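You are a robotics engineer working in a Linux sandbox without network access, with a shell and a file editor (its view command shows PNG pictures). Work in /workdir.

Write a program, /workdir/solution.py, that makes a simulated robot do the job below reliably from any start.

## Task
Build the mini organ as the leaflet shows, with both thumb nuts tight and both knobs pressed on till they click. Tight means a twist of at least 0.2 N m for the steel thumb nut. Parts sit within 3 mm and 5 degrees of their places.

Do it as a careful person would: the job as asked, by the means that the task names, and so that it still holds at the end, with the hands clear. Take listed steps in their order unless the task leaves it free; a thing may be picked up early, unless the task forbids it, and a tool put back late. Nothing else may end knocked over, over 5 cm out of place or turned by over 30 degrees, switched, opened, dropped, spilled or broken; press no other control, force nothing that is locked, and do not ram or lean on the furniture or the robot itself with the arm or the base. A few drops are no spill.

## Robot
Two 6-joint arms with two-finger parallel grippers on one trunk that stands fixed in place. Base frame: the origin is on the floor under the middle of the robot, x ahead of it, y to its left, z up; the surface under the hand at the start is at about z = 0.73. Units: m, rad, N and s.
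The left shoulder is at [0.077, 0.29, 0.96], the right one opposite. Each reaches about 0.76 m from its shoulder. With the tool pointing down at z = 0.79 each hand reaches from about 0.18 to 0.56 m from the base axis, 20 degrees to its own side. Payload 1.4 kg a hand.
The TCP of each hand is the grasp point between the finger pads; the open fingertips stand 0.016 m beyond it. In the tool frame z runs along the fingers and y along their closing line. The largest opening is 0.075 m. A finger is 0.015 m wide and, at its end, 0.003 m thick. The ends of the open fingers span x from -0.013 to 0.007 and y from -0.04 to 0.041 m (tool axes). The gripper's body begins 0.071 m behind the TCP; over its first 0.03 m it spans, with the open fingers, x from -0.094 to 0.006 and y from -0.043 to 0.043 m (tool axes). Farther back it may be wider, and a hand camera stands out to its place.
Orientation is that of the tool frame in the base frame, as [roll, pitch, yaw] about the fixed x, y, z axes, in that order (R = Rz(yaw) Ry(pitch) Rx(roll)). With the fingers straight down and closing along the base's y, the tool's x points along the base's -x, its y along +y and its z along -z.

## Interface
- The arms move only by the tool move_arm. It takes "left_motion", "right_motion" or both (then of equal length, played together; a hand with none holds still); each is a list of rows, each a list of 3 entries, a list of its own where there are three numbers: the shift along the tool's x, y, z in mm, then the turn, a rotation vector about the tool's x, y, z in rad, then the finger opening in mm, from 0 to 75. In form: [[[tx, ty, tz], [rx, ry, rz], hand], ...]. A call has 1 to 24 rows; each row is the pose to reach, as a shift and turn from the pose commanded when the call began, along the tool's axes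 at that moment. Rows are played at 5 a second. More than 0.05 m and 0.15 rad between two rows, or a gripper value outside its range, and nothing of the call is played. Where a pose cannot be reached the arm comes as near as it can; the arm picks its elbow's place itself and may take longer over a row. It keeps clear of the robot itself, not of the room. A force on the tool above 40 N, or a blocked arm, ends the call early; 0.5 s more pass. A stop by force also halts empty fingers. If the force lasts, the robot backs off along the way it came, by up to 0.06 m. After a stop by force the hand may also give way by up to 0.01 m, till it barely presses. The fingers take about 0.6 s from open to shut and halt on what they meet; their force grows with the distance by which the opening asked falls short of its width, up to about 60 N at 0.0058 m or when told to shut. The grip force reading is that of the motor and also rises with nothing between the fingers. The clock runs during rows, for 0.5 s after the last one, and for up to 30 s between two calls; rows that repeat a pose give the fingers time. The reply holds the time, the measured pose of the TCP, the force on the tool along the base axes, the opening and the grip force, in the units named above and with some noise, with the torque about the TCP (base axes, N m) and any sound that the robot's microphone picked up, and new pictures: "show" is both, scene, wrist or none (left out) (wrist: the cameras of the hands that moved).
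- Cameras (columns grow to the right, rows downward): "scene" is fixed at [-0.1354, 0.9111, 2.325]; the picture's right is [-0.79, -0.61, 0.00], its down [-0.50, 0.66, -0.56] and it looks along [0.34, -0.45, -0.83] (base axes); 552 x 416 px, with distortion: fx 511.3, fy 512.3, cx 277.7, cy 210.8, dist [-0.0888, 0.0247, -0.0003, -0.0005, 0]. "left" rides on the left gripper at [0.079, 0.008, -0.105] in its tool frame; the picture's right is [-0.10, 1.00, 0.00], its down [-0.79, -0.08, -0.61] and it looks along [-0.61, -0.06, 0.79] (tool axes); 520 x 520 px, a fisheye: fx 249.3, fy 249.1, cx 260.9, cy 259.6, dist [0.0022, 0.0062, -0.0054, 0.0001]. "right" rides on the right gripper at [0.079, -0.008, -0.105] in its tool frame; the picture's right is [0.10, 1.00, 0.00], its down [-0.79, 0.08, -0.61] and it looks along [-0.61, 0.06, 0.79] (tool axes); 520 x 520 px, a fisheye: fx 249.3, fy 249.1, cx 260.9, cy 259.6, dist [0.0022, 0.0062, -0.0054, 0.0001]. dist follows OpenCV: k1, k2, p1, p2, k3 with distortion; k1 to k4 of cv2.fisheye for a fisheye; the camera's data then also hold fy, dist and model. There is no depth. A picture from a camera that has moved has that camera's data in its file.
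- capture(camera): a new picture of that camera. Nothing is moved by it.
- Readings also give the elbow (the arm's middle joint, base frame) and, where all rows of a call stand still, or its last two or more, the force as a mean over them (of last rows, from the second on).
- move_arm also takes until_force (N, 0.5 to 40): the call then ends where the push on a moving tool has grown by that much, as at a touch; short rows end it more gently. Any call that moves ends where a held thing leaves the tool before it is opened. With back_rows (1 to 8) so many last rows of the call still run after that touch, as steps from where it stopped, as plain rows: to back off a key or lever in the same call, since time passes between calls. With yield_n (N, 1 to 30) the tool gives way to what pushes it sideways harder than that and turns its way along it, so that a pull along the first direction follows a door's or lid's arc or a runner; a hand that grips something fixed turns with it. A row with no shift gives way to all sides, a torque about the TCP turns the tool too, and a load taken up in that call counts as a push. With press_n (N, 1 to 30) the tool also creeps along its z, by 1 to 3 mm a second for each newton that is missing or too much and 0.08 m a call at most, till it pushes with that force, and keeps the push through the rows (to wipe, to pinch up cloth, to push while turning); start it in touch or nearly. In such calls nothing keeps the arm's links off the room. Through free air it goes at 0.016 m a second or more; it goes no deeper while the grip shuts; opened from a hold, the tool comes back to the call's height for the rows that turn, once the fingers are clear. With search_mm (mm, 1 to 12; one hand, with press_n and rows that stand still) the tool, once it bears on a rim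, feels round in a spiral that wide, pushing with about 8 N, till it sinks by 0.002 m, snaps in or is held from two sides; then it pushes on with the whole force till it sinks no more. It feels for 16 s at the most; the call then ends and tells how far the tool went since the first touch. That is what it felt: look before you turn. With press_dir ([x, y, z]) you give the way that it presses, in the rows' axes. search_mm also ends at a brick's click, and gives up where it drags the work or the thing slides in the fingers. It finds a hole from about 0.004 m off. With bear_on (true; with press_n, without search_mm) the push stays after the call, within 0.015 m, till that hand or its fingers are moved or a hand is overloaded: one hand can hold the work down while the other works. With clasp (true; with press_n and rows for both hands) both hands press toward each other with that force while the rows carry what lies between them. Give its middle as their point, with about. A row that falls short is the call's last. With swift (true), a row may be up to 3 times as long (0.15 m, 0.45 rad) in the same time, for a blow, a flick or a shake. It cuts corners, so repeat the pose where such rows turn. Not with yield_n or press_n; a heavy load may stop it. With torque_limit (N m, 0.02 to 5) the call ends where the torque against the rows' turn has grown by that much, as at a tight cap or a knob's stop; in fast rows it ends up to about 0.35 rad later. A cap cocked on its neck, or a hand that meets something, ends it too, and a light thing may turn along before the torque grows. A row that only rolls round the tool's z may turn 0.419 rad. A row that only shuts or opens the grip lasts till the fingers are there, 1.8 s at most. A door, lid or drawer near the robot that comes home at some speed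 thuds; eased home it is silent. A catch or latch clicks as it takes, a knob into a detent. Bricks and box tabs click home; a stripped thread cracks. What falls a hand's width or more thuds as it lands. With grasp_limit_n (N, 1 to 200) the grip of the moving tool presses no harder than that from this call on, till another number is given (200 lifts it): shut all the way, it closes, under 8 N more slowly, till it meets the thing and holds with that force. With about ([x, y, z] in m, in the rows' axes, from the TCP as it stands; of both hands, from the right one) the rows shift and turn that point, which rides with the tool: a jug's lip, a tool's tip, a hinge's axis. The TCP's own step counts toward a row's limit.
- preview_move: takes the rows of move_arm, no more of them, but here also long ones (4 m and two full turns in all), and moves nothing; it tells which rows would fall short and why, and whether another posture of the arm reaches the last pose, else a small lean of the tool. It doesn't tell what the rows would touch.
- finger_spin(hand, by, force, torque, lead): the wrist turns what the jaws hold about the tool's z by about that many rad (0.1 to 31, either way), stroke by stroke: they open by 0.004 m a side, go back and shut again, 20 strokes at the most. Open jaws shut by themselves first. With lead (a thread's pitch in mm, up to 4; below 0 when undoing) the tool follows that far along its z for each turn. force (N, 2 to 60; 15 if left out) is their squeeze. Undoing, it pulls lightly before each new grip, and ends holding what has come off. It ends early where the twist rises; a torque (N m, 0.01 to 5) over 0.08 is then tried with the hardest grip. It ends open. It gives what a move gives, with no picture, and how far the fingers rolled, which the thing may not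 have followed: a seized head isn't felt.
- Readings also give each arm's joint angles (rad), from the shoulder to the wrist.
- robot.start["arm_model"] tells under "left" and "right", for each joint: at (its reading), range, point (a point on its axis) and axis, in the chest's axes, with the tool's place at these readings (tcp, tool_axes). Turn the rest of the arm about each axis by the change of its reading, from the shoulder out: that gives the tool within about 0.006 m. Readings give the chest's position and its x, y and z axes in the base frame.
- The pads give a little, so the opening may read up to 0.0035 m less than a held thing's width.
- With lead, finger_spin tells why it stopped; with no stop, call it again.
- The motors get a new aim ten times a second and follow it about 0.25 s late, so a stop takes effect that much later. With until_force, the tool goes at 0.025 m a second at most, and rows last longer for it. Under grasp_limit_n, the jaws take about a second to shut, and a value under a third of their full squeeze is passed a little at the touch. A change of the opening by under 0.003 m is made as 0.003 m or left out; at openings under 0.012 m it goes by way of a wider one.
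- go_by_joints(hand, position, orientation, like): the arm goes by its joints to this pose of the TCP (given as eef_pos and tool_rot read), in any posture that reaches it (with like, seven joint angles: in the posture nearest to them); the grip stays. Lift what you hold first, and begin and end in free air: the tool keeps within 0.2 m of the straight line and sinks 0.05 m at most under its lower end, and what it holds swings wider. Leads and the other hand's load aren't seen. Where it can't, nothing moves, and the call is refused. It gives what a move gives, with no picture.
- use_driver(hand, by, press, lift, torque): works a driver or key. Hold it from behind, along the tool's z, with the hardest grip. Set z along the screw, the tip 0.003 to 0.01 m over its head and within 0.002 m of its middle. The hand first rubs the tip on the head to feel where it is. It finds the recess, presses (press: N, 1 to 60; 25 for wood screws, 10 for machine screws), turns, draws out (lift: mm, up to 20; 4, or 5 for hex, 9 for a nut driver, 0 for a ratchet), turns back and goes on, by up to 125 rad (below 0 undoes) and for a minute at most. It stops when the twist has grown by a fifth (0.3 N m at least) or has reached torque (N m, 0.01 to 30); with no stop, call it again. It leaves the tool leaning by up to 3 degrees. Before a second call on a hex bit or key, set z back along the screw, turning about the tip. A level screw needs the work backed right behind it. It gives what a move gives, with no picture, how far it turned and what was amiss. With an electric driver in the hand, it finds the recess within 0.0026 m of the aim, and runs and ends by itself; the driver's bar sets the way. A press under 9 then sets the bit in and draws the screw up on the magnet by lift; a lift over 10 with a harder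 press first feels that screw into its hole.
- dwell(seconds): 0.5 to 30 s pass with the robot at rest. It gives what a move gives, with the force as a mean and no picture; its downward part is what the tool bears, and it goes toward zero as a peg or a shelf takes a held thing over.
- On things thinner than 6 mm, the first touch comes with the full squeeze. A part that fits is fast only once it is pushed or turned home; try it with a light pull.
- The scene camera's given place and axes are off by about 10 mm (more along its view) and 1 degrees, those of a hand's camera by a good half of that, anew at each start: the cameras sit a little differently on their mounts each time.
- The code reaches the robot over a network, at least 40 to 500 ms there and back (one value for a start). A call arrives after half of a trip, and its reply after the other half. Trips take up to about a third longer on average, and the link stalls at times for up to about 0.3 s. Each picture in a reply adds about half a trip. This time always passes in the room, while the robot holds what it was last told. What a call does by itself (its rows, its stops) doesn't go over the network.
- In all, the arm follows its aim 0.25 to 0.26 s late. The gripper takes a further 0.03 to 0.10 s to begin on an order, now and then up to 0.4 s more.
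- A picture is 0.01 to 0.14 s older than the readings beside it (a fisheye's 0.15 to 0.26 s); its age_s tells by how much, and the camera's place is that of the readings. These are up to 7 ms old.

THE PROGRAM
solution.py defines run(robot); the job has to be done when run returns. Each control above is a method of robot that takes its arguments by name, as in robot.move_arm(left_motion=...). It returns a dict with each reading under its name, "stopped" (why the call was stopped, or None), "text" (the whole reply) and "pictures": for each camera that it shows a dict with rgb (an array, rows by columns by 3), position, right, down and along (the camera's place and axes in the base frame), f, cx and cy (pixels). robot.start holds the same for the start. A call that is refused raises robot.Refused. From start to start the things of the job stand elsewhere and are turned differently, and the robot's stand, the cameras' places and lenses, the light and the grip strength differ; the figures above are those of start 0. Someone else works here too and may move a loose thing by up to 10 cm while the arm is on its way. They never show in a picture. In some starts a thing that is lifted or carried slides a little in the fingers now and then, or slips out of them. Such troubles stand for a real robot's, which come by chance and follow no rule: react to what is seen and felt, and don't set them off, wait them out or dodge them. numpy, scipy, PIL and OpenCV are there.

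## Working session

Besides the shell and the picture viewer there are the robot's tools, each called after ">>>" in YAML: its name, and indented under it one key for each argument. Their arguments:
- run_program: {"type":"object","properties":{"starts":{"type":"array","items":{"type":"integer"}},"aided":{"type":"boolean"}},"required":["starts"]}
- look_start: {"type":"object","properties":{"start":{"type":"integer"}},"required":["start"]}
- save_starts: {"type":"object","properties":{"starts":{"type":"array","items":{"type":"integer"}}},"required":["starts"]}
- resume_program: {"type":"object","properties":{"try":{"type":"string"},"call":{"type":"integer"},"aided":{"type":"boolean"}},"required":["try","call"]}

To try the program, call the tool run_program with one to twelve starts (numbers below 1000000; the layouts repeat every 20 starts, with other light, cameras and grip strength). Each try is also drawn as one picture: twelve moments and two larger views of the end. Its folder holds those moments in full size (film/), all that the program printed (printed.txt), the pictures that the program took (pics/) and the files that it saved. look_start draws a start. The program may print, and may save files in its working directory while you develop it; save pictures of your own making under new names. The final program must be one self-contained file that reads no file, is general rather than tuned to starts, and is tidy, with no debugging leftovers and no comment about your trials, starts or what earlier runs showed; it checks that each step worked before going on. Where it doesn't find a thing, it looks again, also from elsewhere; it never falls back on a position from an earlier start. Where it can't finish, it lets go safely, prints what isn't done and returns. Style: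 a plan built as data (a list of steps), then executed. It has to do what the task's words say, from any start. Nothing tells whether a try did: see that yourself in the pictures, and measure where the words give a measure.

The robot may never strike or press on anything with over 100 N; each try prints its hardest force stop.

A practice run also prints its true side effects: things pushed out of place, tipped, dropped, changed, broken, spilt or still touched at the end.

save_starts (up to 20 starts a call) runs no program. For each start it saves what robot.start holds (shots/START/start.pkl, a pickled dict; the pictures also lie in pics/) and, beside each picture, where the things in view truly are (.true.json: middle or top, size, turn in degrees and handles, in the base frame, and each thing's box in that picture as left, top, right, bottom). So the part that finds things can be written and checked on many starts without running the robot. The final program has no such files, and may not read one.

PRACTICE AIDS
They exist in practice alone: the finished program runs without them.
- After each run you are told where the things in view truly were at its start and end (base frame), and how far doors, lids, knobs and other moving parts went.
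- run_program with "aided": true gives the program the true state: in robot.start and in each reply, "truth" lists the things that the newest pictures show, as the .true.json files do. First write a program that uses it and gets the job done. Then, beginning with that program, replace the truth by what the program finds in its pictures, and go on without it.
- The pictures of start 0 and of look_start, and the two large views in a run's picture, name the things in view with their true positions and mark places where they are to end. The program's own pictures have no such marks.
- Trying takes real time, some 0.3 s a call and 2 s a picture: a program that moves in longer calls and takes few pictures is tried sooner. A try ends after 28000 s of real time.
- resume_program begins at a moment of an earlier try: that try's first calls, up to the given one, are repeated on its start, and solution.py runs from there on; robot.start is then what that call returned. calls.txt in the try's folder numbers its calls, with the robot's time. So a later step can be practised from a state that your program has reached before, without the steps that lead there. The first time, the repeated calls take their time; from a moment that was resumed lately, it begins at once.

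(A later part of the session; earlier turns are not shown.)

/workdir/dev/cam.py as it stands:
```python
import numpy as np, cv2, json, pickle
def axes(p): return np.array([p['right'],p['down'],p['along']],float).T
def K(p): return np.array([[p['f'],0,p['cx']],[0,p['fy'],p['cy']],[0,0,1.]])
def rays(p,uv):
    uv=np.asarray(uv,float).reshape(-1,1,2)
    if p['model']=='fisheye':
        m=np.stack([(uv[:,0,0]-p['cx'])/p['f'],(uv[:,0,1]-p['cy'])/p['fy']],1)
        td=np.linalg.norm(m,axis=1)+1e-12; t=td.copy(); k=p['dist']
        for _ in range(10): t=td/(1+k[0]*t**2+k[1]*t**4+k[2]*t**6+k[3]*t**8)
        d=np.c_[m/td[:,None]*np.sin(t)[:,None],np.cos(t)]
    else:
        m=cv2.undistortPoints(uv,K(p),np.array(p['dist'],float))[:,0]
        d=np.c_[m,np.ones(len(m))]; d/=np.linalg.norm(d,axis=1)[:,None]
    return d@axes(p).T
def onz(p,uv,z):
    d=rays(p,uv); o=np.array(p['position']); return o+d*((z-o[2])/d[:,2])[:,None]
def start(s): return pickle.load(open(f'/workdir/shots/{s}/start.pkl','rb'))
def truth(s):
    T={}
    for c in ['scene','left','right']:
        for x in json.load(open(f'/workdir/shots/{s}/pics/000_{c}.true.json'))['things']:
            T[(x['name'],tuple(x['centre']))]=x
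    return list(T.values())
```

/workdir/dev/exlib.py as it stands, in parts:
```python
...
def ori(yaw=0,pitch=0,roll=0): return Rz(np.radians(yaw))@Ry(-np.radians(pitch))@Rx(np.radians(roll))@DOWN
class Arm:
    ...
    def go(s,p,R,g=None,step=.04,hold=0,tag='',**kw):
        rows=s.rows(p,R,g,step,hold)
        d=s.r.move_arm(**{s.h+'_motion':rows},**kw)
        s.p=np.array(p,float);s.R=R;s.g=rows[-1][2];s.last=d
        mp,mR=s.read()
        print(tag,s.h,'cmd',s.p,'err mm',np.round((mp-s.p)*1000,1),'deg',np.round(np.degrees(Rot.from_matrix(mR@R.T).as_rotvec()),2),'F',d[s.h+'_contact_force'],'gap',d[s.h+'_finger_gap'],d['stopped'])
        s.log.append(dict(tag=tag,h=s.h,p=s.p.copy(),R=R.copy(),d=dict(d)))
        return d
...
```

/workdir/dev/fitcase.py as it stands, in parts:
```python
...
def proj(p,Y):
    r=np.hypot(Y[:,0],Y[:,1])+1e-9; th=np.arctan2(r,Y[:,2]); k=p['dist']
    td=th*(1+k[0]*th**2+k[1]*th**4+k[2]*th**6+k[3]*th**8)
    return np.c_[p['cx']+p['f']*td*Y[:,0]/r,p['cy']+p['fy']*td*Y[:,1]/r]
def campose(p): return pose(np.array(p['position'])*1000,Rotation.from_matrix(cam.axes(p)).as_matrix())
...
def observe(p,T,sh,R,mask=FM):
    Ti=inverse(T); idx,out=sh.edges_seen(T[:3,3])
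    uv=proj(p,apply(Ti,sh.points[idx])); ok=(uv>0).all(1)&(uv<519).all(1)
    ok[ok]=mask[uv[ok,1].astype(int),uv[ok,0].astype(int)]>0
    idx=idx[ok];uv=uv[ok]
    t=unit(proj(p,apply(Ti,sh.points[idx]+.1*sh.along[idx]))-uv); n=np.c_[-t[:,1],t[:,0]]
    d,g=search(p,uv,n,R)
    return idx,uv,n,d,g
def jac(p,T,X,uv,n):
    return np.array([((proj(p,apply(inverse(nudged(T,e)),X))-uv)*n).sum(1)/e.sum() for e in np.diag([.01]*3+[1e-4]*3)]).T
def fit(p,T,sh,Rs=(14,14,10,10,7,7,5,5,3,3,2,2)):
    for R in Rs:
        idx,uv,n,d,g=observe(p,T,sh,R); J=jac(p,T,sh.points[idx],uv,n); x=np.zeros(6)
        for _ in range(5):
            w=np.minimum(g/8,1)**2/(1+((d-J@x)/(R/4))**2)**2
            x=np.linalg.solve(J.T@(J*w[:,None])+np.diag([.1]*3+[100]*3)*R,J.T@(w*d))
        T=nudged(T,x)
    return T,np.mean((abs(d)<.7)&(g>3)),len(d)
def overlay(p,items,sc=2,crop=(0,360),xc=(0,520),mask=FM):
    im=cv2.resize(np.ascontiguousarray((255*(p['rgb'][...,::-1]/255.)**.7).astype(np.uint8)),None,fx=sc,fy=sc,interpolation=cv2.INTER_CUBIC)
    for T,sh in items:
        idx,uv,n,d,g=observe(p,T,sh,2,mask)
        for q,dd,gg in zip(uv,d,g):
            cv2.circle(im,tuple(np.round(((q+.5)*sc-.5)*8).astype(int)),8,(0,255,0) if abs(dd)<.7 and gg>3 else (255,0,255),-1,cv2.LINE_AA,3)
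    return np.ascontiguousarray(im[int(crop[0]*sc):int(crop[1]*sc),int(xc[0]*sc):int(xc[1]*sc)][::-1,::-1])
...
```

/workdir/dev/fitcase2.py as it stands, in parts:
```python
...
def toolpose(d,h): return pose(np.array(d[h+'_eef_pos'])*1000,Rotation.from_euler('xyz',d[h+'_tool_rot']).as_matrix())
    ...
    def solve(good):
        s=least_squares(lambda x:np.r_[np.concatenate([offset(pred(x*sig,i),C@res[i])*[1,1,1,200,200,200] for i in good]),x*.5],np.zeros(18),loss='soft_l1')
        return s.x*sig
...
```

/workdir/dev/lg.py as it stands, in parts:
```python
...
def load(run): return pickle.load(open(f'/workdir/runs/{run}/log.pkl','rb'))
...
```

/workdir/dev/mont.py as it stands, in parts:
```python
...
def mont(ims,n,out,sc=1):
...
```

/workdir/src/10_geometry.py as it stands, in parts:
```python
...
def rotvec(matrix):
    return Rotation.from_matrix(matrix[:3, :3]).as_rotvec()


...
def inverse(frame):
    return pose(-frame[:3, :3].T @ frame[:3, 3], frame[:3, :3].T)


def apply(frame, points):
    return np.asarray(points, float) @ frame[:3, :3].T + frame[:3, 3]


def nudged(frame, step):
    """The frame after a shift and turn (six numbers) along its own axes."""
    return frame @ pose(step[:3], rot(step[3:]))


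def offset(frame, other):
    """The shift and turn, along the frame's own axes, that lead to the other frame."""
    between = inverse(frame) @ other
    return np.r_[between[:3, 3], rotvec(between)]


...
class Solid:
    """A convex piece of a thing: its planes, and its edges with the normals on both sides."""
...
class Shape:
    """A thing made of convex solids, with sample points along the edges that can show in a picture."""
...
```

View /workdir/dev/v/a.png

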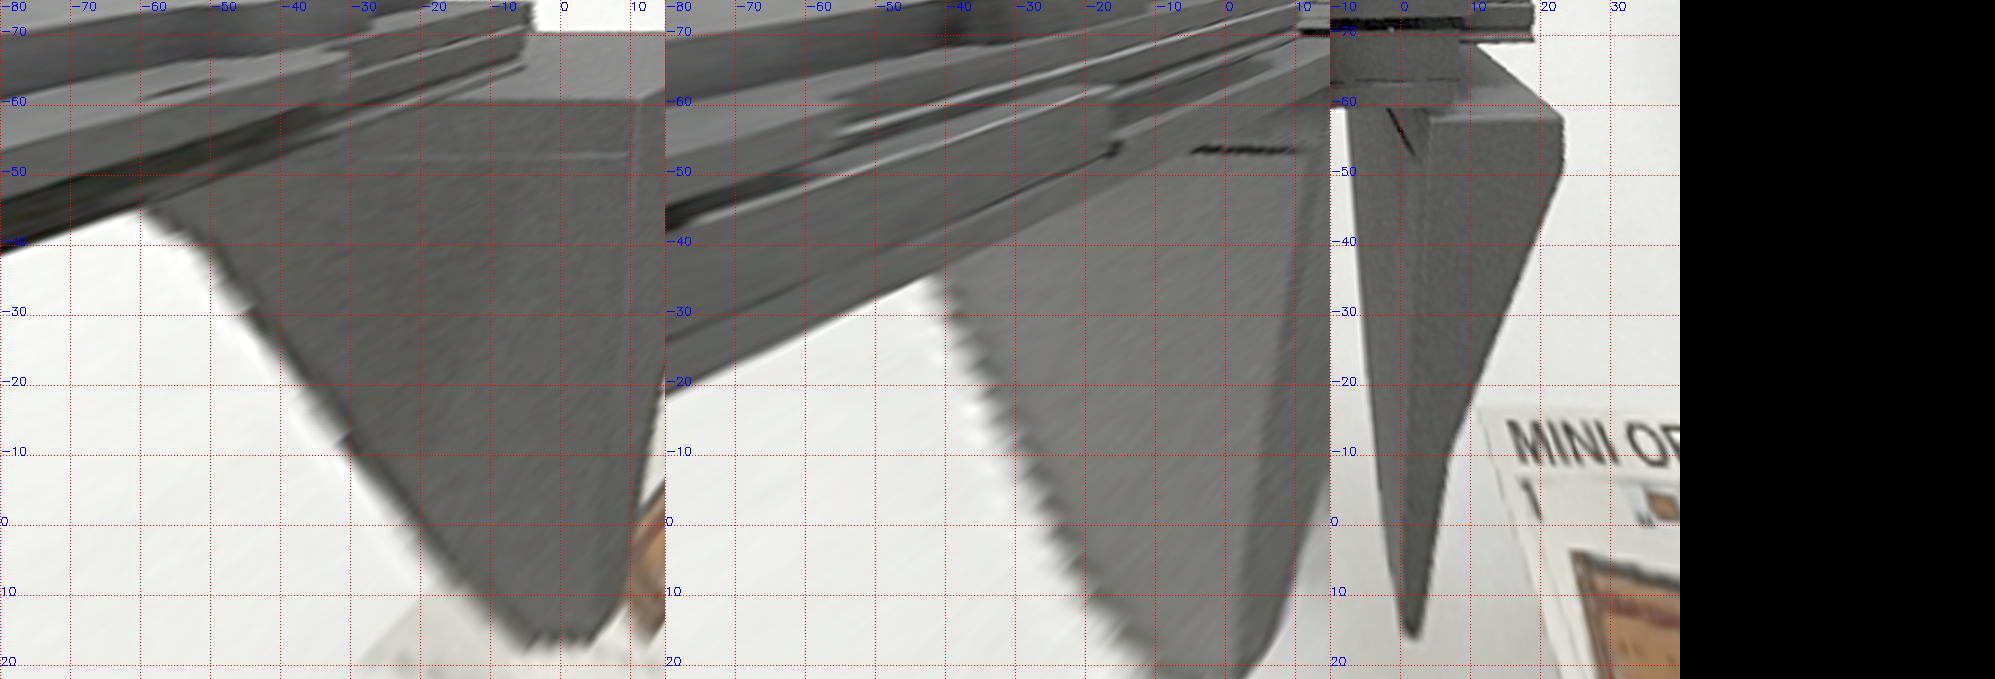

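```bash
cd /workdir/dev; cat > fing2.py <<'E'
from fitcase2 import *
F0=dict(f0=5,b0=-2,i0=0,o0=2.5,z1=-10,f1=6,b1=-30,i1=1,o1=7,z2=-50,f2=5,b2=-68,i2=3,o2=24,z3=-58,i3=4,z4=-64,rack=-45,zk=6,bk=-14)
def fingers(P,gap,side):
    g=type('g',(),P);S=[]
    lv=[(16,g.f0,g.b0,g.i0,g.o0),(g.z1,g.f1,g.b1,g.i1,g.o1),(g.z2,g.f2,g.b2,g.i2,g.o2),(g.z3,g.f2,g.b2,g.i2,g.o2)]
    for s in (1,-1):
        for a,b in zip(lv,lv[1:]):
            S.append(Solid([(x,s*(gap/2+y),l[0]) for l in (a,b) for x in l[1:3] for y in l[3:]],'f'))
    S.append(box((g.f2,-30),(side*(gap/2+g.rack),side*(gap/2+g.o2)),(g.z3,g.z4),'f'))
    S.append(box((-22,-70),(-46,46),(-60,-100),'b',False))
    return S
ALL=np.ones((520,520),np.uint8)
if __name__=='__main__':
  views=[];mounts=[];M0s=[]
  for run in ('005_start12','003_start14','004_start11','005_start4'):
    L=load(run)
    for h in ('left','right'):
        ls=[l for l in L if l['h']==h and l['d'].get('pictures',{}).get(h) and h+'_eef_pos' in l['d']]
        M=inverse(toolpose(ls[0]['d'],h))@campose(pic(ls[0]));M0s.append(M);side=1 if h=='left' else -1
        if run=='005_start12': vs=[(pic(l),l['d'][h+'_finger_gap']*1000) for l in ls[:4]]
        else: vs=[(dict(pic(ls[0]),rgb=np.max([pic(l)['rgb'] for l in ls],0)),75)]
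        M,s,n=fit(vs[0][0],M,Shape(fingers(F0,75,side)),()) if 0 else (M,0,0)
        sh=Shape(fingers(F0,75,side));p=vs[0][0]
        for R in (25,20,15,12,8,6,4,3):
            idx,uv,n,d,g=observe(p,M,sh,R,ALL);J=jac(p,M,sh.points[idx],uv,n);x=np.zeros(6)
            for _ in range(5):
                w=np.minimum(g/25,1)**2/(1+((d-J@x)/(R/3))**2)**2;Q=np.diag([1]*3+[1e5]*3)*R;x=np.linalg.solve(J.T@(J*w[:,None])+Q,J.T@(w*d)-Q@offset(M0s[-1],M))
            M=nudged(M,x)
        views+=[(p,g,side,len(mounts)) for p,g in vs];mounts.append(M)
  P=dict(F0);free=[k for k in F0 if k not in('i3','zk','bk','f1')]
  for R in (5,4,3,3,2,2):
    N=6*len(mounts)+len(free);Js=[];ds=[];gs=[]
    for p,gap,side,m in views:
        S=fingers(P,gap,side);sh=Shape(S,1.5);T=mounts[m]
        idx,uv,n,d,g=observe(p,T,sh,R,ALL);J=np.zeros((len(d),N));J[:,6*m:6*m+6]=jac(p,T,sh.points[idx],uv,n)
        for jj,k in enumerate(free):
            S2=fingers({**P,k:P[k]+.01},gap,side);D=np.zeros_like(sh.points)
            for j,(a,b) in enumerate(zip(S,S2)):
                if np.allclose(a.corners,b.corners,atol=1e-7,rtol=0): continue
                mm=np.flatnonzero(sh.owner==j); dv=(b.corners-a.corners)/.01
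                for e in a.edges:
                    u=e[1]-e[0]; s=(sh.points[mm]-e[0])@u/(u@u); on=np.linalg.norm(sh.points[mm]-e[0]-s[:,None]*u,axis=1)<1e-6
                    i0=np.argmin(np.linalg.norm(a.corners-e[0],axis=1));i1=np.argmin(np.linalg.norm(a.corners-e[1],axis=1))
                    D[mm[on]]=np.outer(1-s[on],dv[i0])+np.outer(s[on],dv[i1])
            J[:,6*len(mounts)+jj]=((proj(p,apply(inverse(T),sh.points[idx]+.01*D[idx]))-uv)*n).sum(1)/.01
        Js.append(J);ds.append(d);gs.append(g)
    J=np.vstack(Js);d=np.concatenate(ds);g=np.concatenate(gs);x=np.zeros(N)
    reg=np.r_[np.tile([.1]*3+[3e4]*3,len(mounts)),[.3]*len(free)];e0=np.r_[np.concatenate([offset(a,b) for a,b in zip(M0s,mounts)]),np.zeros(len(free))]
    for _ in range(6):
        w=np.minimum(g/25,1)**2/(1+((d-J@x)/(R/3))**2)**2;H=J.T@(J*w[:,None])+np.diag(reg);x=np.linalg.solve(H,J.T@(w*d)-reg*e0)
    for v in range(len(mounts)): mounts[v]=nudged(mounts[v],x[6*v:6*v+6])
    for j,k in enumerate(free): P[k]+=x[6*len(mounts)+j]
    print(np.sqrt((w*d*d).sum()/w.sum()))
  print({k:round(float(P[k]),2) for k in free})
  for a,b in zip(M0s,mounts): print(b[:3,3]-a[:3,3],np.degrees(rotvec(b@inverse(a))))
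  mont([overlay(p,[(mounts[m],Shape(fingers(P,gap,side),2))],2.2,(200,400),(80,460),ALL) for p,gap,side,m in [views[i] for i in (0,3,10,13)]],2,'v/a.png')
E
time python3 fing2.py
```

```text
1.3080737601051737
0.6839145654554887
0.44605751010126365
0.40729225439194555
0.3194211809146939
0.31779981019942927
{'f0': 6.48, 'b0': -5.64, 'i0': -0.12, 'o0': 2.65, 'z1': -9.54, 'b1': -28.39, 'i1': 0.69, 'o1': 7.41, 'z2': -49.93, 'f2': 6.13, 'b2': -66.43, 'i2': 3.45, 'o2': 23.81, 'z3': -59.3, 'z4': -62.68, 'rack': -45.57}
[3.91 0.62 5.51] [ 0.19  0.31 -0.28]
[-1.68  0.03 -3.58] [-0.43  0.47 -0.13]
[-1.21 -1.8   1.31] [ 0.53 -0.4   0.33]
[-3.34  2.9   1.45] [-1.53 -0.09  0.07]
[-5.55 -2.21  4.83] [0.53 0.03 0.13]
[-0.96  2.35  1.05] [-1.27 -0.38  0.28]
[-4.45 -1.21  2.96] [-0.44 -0.1   0.14]
[-3.82 -0.79  7.4 ] [-0.19 -0.3   0.25]
real	0m13.561s
user	0m14.045s
sys	0m0.342s
```

View /workdir/dev/v/a.png

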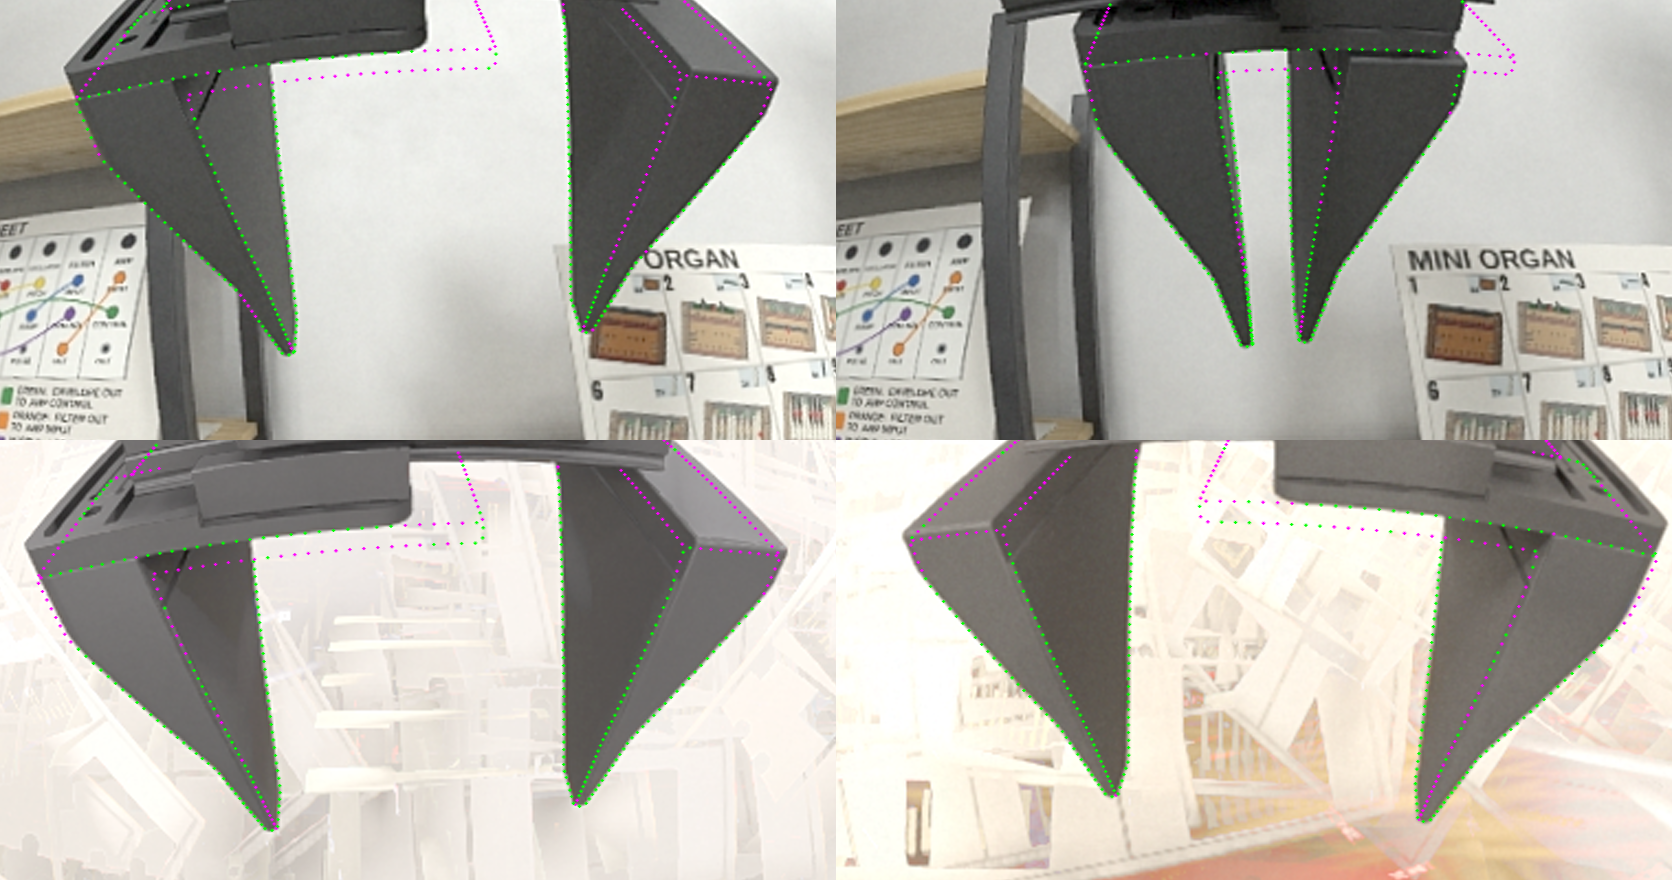

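```bash
cd /workdir; cat dev/exlib.py > solution.py; cat >> solution.py <<'E'
def run(robot):
    log=[]
    L=Arm(robot,'left',log);R=Arm(robot,'right',log)
    cx,cy=0.535,0.073
    try:
        R.go([0.40,-0.10,0.95],ori(60,35),step=.02)
        L.go([cx-0.03,cy+0.106,0.86],ori(0,15),g=50.,step=.02,hold=2,show='both')
        R.go([0.47,-0.02,0.97],ori(80,45),step=.01,hold=2,show='wrist')
        L.go([cx-0.03,cy+0.106,0.775],ori(0,15),step=.008,hold=2,show='wrist')
        L.go(L.p,L.R,g=0.,hold=3,show='wrist',grasp_limit_n=30)
        for k in range(4):
            L.go(L.p-[.02,0,0],L.R,step=.003,hold=2,until_force=25)
        L.go(L.p,L.R,g=45.,hold=3,show='both')
        L.go(L.p+[0,0,.08],L.R,step=.01)
        L.go([0.45,0.17,0.86],ori(0,0),step=.01)
        R.go([0.40,0.02,1.0],ori(90,35),step=.01,hold=3,show='wrist')
        R.go([0.37,0.06,1.04],ori(90,10),step=.01,hold=3,show='wrist')
    finally:
        pickle.dump(log,open('log.pkl','wb'))
E
cd dev; python3 - <<'E'
import cam
for s in range(20):
    for t in cam.truth(s):
        if t['tilt'] or t['foot_top_z'][0]!=0.738: print(s,t)
E
```

```text
1 {'name': 'loose white key', 'centre': [0.542, 0.367, 0.745], 'size': [0.022, 0.14, 0.016], 'yaw': 96.0, 'tilt': 6, 'foot_top_z': [0.73, 0.76], 'box': [417, 277, 449, 316]}
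3 {'name': 'loose white key', 'centre': [0.688, 0.313, 0.745], 'size': [0.022, 0.14, 0.016], 'yaw': 91.0, 'tilt': 6, 'foot_top_z': [0.73, 0.76], 'box': [424, 306, 460, 345]}
10 {'name': 'loose white key', 'centre': [0.339, 0.423, 0.742], 'size': [0.022, 0.14, 0.016], 'yaw': -92.0, 'tilt': 24, 'foot_top_z': [0.73, 0.755], 'box': [504, 185, 542, 248]}
14 {'name': 'loose white key', 'centre': [0.462, 0.421, 0.742], 'size': [0.022, 0.14, 0.016], 'yaw': -87.0, 'tilt': 34, 'foot_top_z': [0.728, 0.757], 'box': [488, 236, 519, 288]}
18 {'name': 'loose white key', 'centre': [0.427, 0.538, 0.74], 'size': [0.022, 0.14, 0.016], 'yaw': 4.0, 'tilt': 90, 'foot_top_z': [0.724, 0.755], 'box': [484, 234, 518, 283]}
19 {'name': 'loose white key', 'centre': [0.676, 0.324, 0.738], 'size': [0.022, 0.14, 0.016], 'yaw': -28.0, 'tilt': 0, 'foot_top_z': [0.73, 0.746], 'box': [430, 300, 462, 328]}
```

>>> run_program:
  starts: [18]
  aided: true

```text
start 18: the program ran to its end; ended at 37 s after 14 calls; force stops 0; side effects: none; picture: runs/006_start18/film.png
truly, at the start (base frame, m): mini organ case middle [0.535, 0.073, 0.769], turned -90.0 degrees; loose white key middle [0.585, 0.31, 0.746], turned -91.0 degrees; loose white key middle [0.427, 0.538, 0.74], turned 4.0 degrees; loose white key middle [0.585, 0.478, 0.746], turned -92.0 degrees; loose white key middle [0.409, 0.254, 0.746], turned -88.0 degrees; loose white key middle [0.585, 0.366, 0.746], turned -88.0 degrees; loose white key middle [0.585, 0.254, 0.746], turned -89.0 degrees; loose white key middle [0.384, 0.358, 0.746], turned 93.0 degrees; loose white key middle [0.585, 0.422, 0.746], turned -90.0 degrees; loose black key middle [0.371, -0.08, 0.751], turned -130.0 degrees; loose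 black key middle [0.386, -0.15, 0.751], turned -89.0 degrees; loose black key middle [0.385, -0.207, 0.751], turned 56.0 degrees; loose black key middle [0.404, -0.346, 0.751], turned -113.0 degrees; loose black key middle [0.386, -0.294, 0.751], turned -90.0 degrees; contact strip middle [0.38, 0.073, 0.742], turned -90.0 degrees; encoder circuit board middle [0.503, -0.172, 0.763], turned -90.0 degrees
truly, at the end (base frame, m): mini organ case middle [0.491, 0.08, 0.769], turned -86.0 degrees; loose white key middle [0.585, 0.31, 0.746], turned -91.0 degrees; loose white key middle [0.427, 0.538, 0.74], turned 4.0 degrees; loose white key middle [0.585, 0.478, 0.746], turned -92.0 degrees; loose white key middle [0.409, 0.254, 0.746], turned -88.0 degrees; loose white key middle [0.585, 0.366, 0.746], turned -88.0 degrees; loose white key middle [0.585, 0.254, 0.746], turned -89.0 degrees; loose white key middle [0.384, 0.358, 0.746], turned 93.0 degrees; loose white key middle [0.585, 0.422, 0.746], turned -90.0 degrees; loose black key middle [0.371, -0.08, 0.751], turned -130.0 degrees; loose black key middle [0.386, -0.15, 0.751], turned -89.0 degrees; loose black key middle [0.385, -0.207, 0.751], turned 56.0 degrees; loose black key middle [0.404, -0.346, 0.751], turned -113.0 degrees; loose black key middle [0.386, -0.294, 0.751], turned -90.0 degrees; contact strip middle [0.38, 0.073, 0.742], turned -90.0 degrees; encoder circuit board middle [0.503, -0.172, 0.763], turned -90.0 degrees
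 right cmd [ 0.4  -0.1   0.95] err mm [ 0.4  0.5 -0.9] deg [-0.16  0.29 -0.38] F [2.0, 0.7, 0.7] gap 0.075 None
 left cmd [0.505 0.179 0.86 ] err mm [-0.7  0.7  0.7] deg [-0.09 -0.18 -0.23] F [-0.8, 0.4, 0.9] gap 0.0499 None
 right cmd [ 0.47 -0.02  0.97] err mm [ 0.9 -1.7  0.6] deg [-0.14 -0.33 -0.44] F [-1.7, -1.3, 0.0] gap 0.075 None
 left cmd [0.505 0.179 0.775] err mm [-0.5  0.6  3.4] deg [-0.09 -0.3  -0.23] F [-1.1, 0.9, -0.1] gap 0.0499 None
 left cmd [0.505 0.179 0.775] err mm [-1.1 -2.6  0.9] deg [-0.86 -0.02  1.12] F [-2.1, 0.0, -0.1] gap 0.024 None
 left cmd [0.485 0.179 0.775] err mm [17.1 -3.4  1.5] deg [-1.92 -3.33  2.64] F [4.8, 0.1, -0.4] gap 0.0237 None
 left cmd [0.465 0.179 0.775] err mm [23.3 -1.8  1.6] deg [-1.93 -4.56  3.96] F [5.0, -0.7, -0.4] gap 0.0237 None
 left cmd [0.445 0.179 0.775] err mm [24.2 -0.3  1.8] deg [-1.69 -4.79  4.31] F [3.1, -0.3, -0.5] gap 0.0238 None
 left cmd [0.425 0.179 0.775] err mm [24.5 -0.6  1.7] deg [-1.55 -4.9   4.86] F [4.2, 0.2, 0.2] gap 0.0242 None
 left cmd [0.425 0.179 0.775] err mm [ 1.9  1.5 -3. ] deg [ 0.09 -0.41  0.63] F [0.4, -0.4, -0.8] gap 0.0451 None
 left cmd [0.425 0.179 0.855] err mm [-1.5  1.5 -2.7] deg [0.31 0.16 0.11] F [-1.1, 0.3, -0.8] gap 0.0451 None
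 left cmd [0.45 0.17 0.86] err mm [0.  0.6 1.8] deg [-0.21 -0.29 -0.09] F [-3.5, 0.9, 0.4] gap 0.0451 None
 right cmd [0.4  0.02 1.  ] err mm [ 0.6 -0.2  1.2] deg [ 0.01 -0.26 -0.08] F [-1.2, -1.2, 0.3] gap 0.075 None
 right cmd [0.37 0.06 1.04] err mm [ 15.4 -20.9 -18.2] deg [12.98 -0.28  0.18] F [1.4, 0.6, -0.3] gap 0.075 None
```

```bash
cd /workdir && ls -R src dev | head -80 && cat src/10_geometry.py
```

```text
dev:
ba0.py
cam.py
exlib.py
fing.py
fing2.py
fitcase.py
fitcase2.py
lg.py
mont.py
poses11.pkl
poses11b.pkl
v

dev/v:
a.png
b.png

src:
10_geometry.py
# ---------------------------------------------------------------- poses (4 x 4 matrices, millimetres)

DEG = np.pi / 180
UP = np.array([0., 0., 1.])


def rot(vector):
    return cv2.Rodrigues(np.array(vector, float))[0]


def rotvec(matrix):
    return Rotation.from_matrix(matrix[:3, :3]).as_rotvec()


def pose(place=(0, 0, 0), axes=None):
    out = np.eye(4)
    out[:3, 3] = place
    if axes is not None:
        out[:3, :3] = axes[:3, :3]
    return out


def shift(x=0., y=0., z=0.):
    return pose((x, y, z))


def turn(x=0., y=0., z=0.):
    return pose(axes=rot((x, y, z)))


def inverse(frame):
    return pose(-frame[:3, :3].T @ frame[:3, 3], frame[:3, :3].T)


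def apply(frame, points):
    return np.asarray(points, float) @ frame[:3, :3].T + frame[:3, 3]


def nudged(frame, step):
    """The frame after a shift and turn (six numbers) along its own axes."""
    return frame @ pose(step[:3], rot(step[3:]))


def offset(frame, other):
    """The shift and turn, along the frame's own axes, that lead to the other frame."""
    between = inverse(frame) @ other
    return np.r_[between[:3, 3], rotvec(between)]


def blend(frame, other, share):
    return nudged(frame, offset(frame, other) * share)


def unit(vectors):
    vectors = np.asarray(vectors, float)
    return vectors / (np.linalg.norm(vectors, axis=-1, keepdims=True) + 1e-12)


def length(vector):
    return float(np.linalg.norm(vector))


def wrapped(angle):
    return (angle + np.pi) % (2 * np.pi) - np.pi


def heading(frame):
    return float(np.arctan2(frame[1, 0], frame[0, 0]))


def lean(frame):
    return float(np.arccos(np.clip(frame[2, 2], -1, 1)))


def flat(x, y, z, yaw):
    return shift(x, y, z) @ turn(z=yaw)


# ---------------------------------------------------------------- shapes

class Solid:
    """A convex piece of a thing: its planes, and its edges with the normals on both sides."""

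    def __init__(self, corners, paint, traced=True):
        self.corners = np.array(corners, float)
        self.paint, self.traced = paint, traced
        hull = ConvexHull(self.corners)
        self.planes = np.unique(np.round(hull.equations, 5), axis=0)
        self.edges = []
        for i, others in enumerate(hull.neighbors):
            for j in others[others > i]:
                first, second = hull.equations[i, :3], hull.equations[j, :3]
                if first @ second < 0.9999:
                    ends = np.intersect1d(hull.simplices[i], hull.simplices[j])
                    self.edges.append((*self.corners[ends], first, second))

    def distance(self, points):
        """How far the points lie outside, at least; below zero inside."""
        return (points @ self.planes[:, :3].T + self.planes[:, 3]).max(-1)

    def entry(self, eye, points, swell):
        """The share of the way from the eye to each point at which the swollen solid is met."""
        at_eye = self.planes[:, :3] @ eye + self.planes[:, 3] - swell
        rate = (points - eye) @ self.planes[:, :3].T + 1e-12
        share = -at_eye / rate
        enter = np.where(rate < 0, share, 0).max(1).clip(0)
        leave = np.where(rate > 0, share, np.inf).min(1)
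        return np.where(enter < leave, enter, np.inf)


def box(xs, ys, zs, paint, traced=True):
    return Solid([(x, y, z) for x in xs for y in ys for z in zs], paint, traced)


def post(x, y, rings, paint, sides=20, traced=True):
    """An upright round solid, given by rings of (height, radius)."""
    angles = np.arange(sides) * 2 * np.pi / sides
    wider = 1 + (np.pi / sides) ** 2 / 3
    return Solid([(x + wider * r * np.cos(a), y + wider * r * np.sin(a), z)
                  for z, r in rings for a in angles], paint, traced)


class Shape:
    """A thing made of convex solids, with sample points along the edges that can show in a picture."""

    def __init__(self, solids, spacing=3.):
        self.solids = solids
        self.corners = np.vstack([solid.corners for solid in solids])
        self.low, self.high = self.corners.min(0), self.corners.max(0)
        rows = [np.zeros((0, 13))]
        for number, solid in enumerate(solids):
            for start, end, first, second in solid.edges if solid.traced else ():
                count = max(1, round(length(end - start) / spacing))
                points = start + np.outer((np.arange(count) + 0.5) / count, end - start)
                points = points[self.is_crease(solid, points, first, second)]
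                rest = np.r_[unit(end - start), first, second, number]
                rows.append(np.c_[points, np.tile(rest, (len(points), 1))])
        rows = np.vstack(rows)
        self.points, self.along, self.first, self.second = np.split(rows[:, :12], 4, axis=1)
        self.owner = rows[:, 12].astype(int)
        self.sharp = (self.first * self.second).sum(1) < 0.75

    def is_crease(self, solid, points, first, second):
        """False where another solid of the same paint carries a face on beyond the edge."""
        keep = np.ones(len(points), bool)
        for other in self.solids:
            if other is not solid and other.paint == solid.paint:
                for side in (first - second, second - first):
                    keep &= other.distance(points + 0.2 * unit(side)) > 0
        return keep

    def distance(self, points):
        return np.min([solid.distance(points) for solid in self.solids], axis=0)

    def entries(self, eye, points, swell=0.):
        return np.array([solid.entry(eye, points, swell) for solid in self.solids])

    def hides(self, eye, points, swell):
        return self.entries(eye, points, swell).min(0) < 1

    def edges_seen(self, eye):
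        """The samples that show from the eye, and which of them lie on an outline."""
        sight = eye - self.points
        one, two = (sight * self.first).sum(1) > 0, (sight * self.second).sum(1) > 0
        index = np.flatnonzero((one != two) | (one & two & self.sharp))
        index = index[~self.hides(eye, self.points[index], -0.1)]
        return index, (one != two)[index]
```

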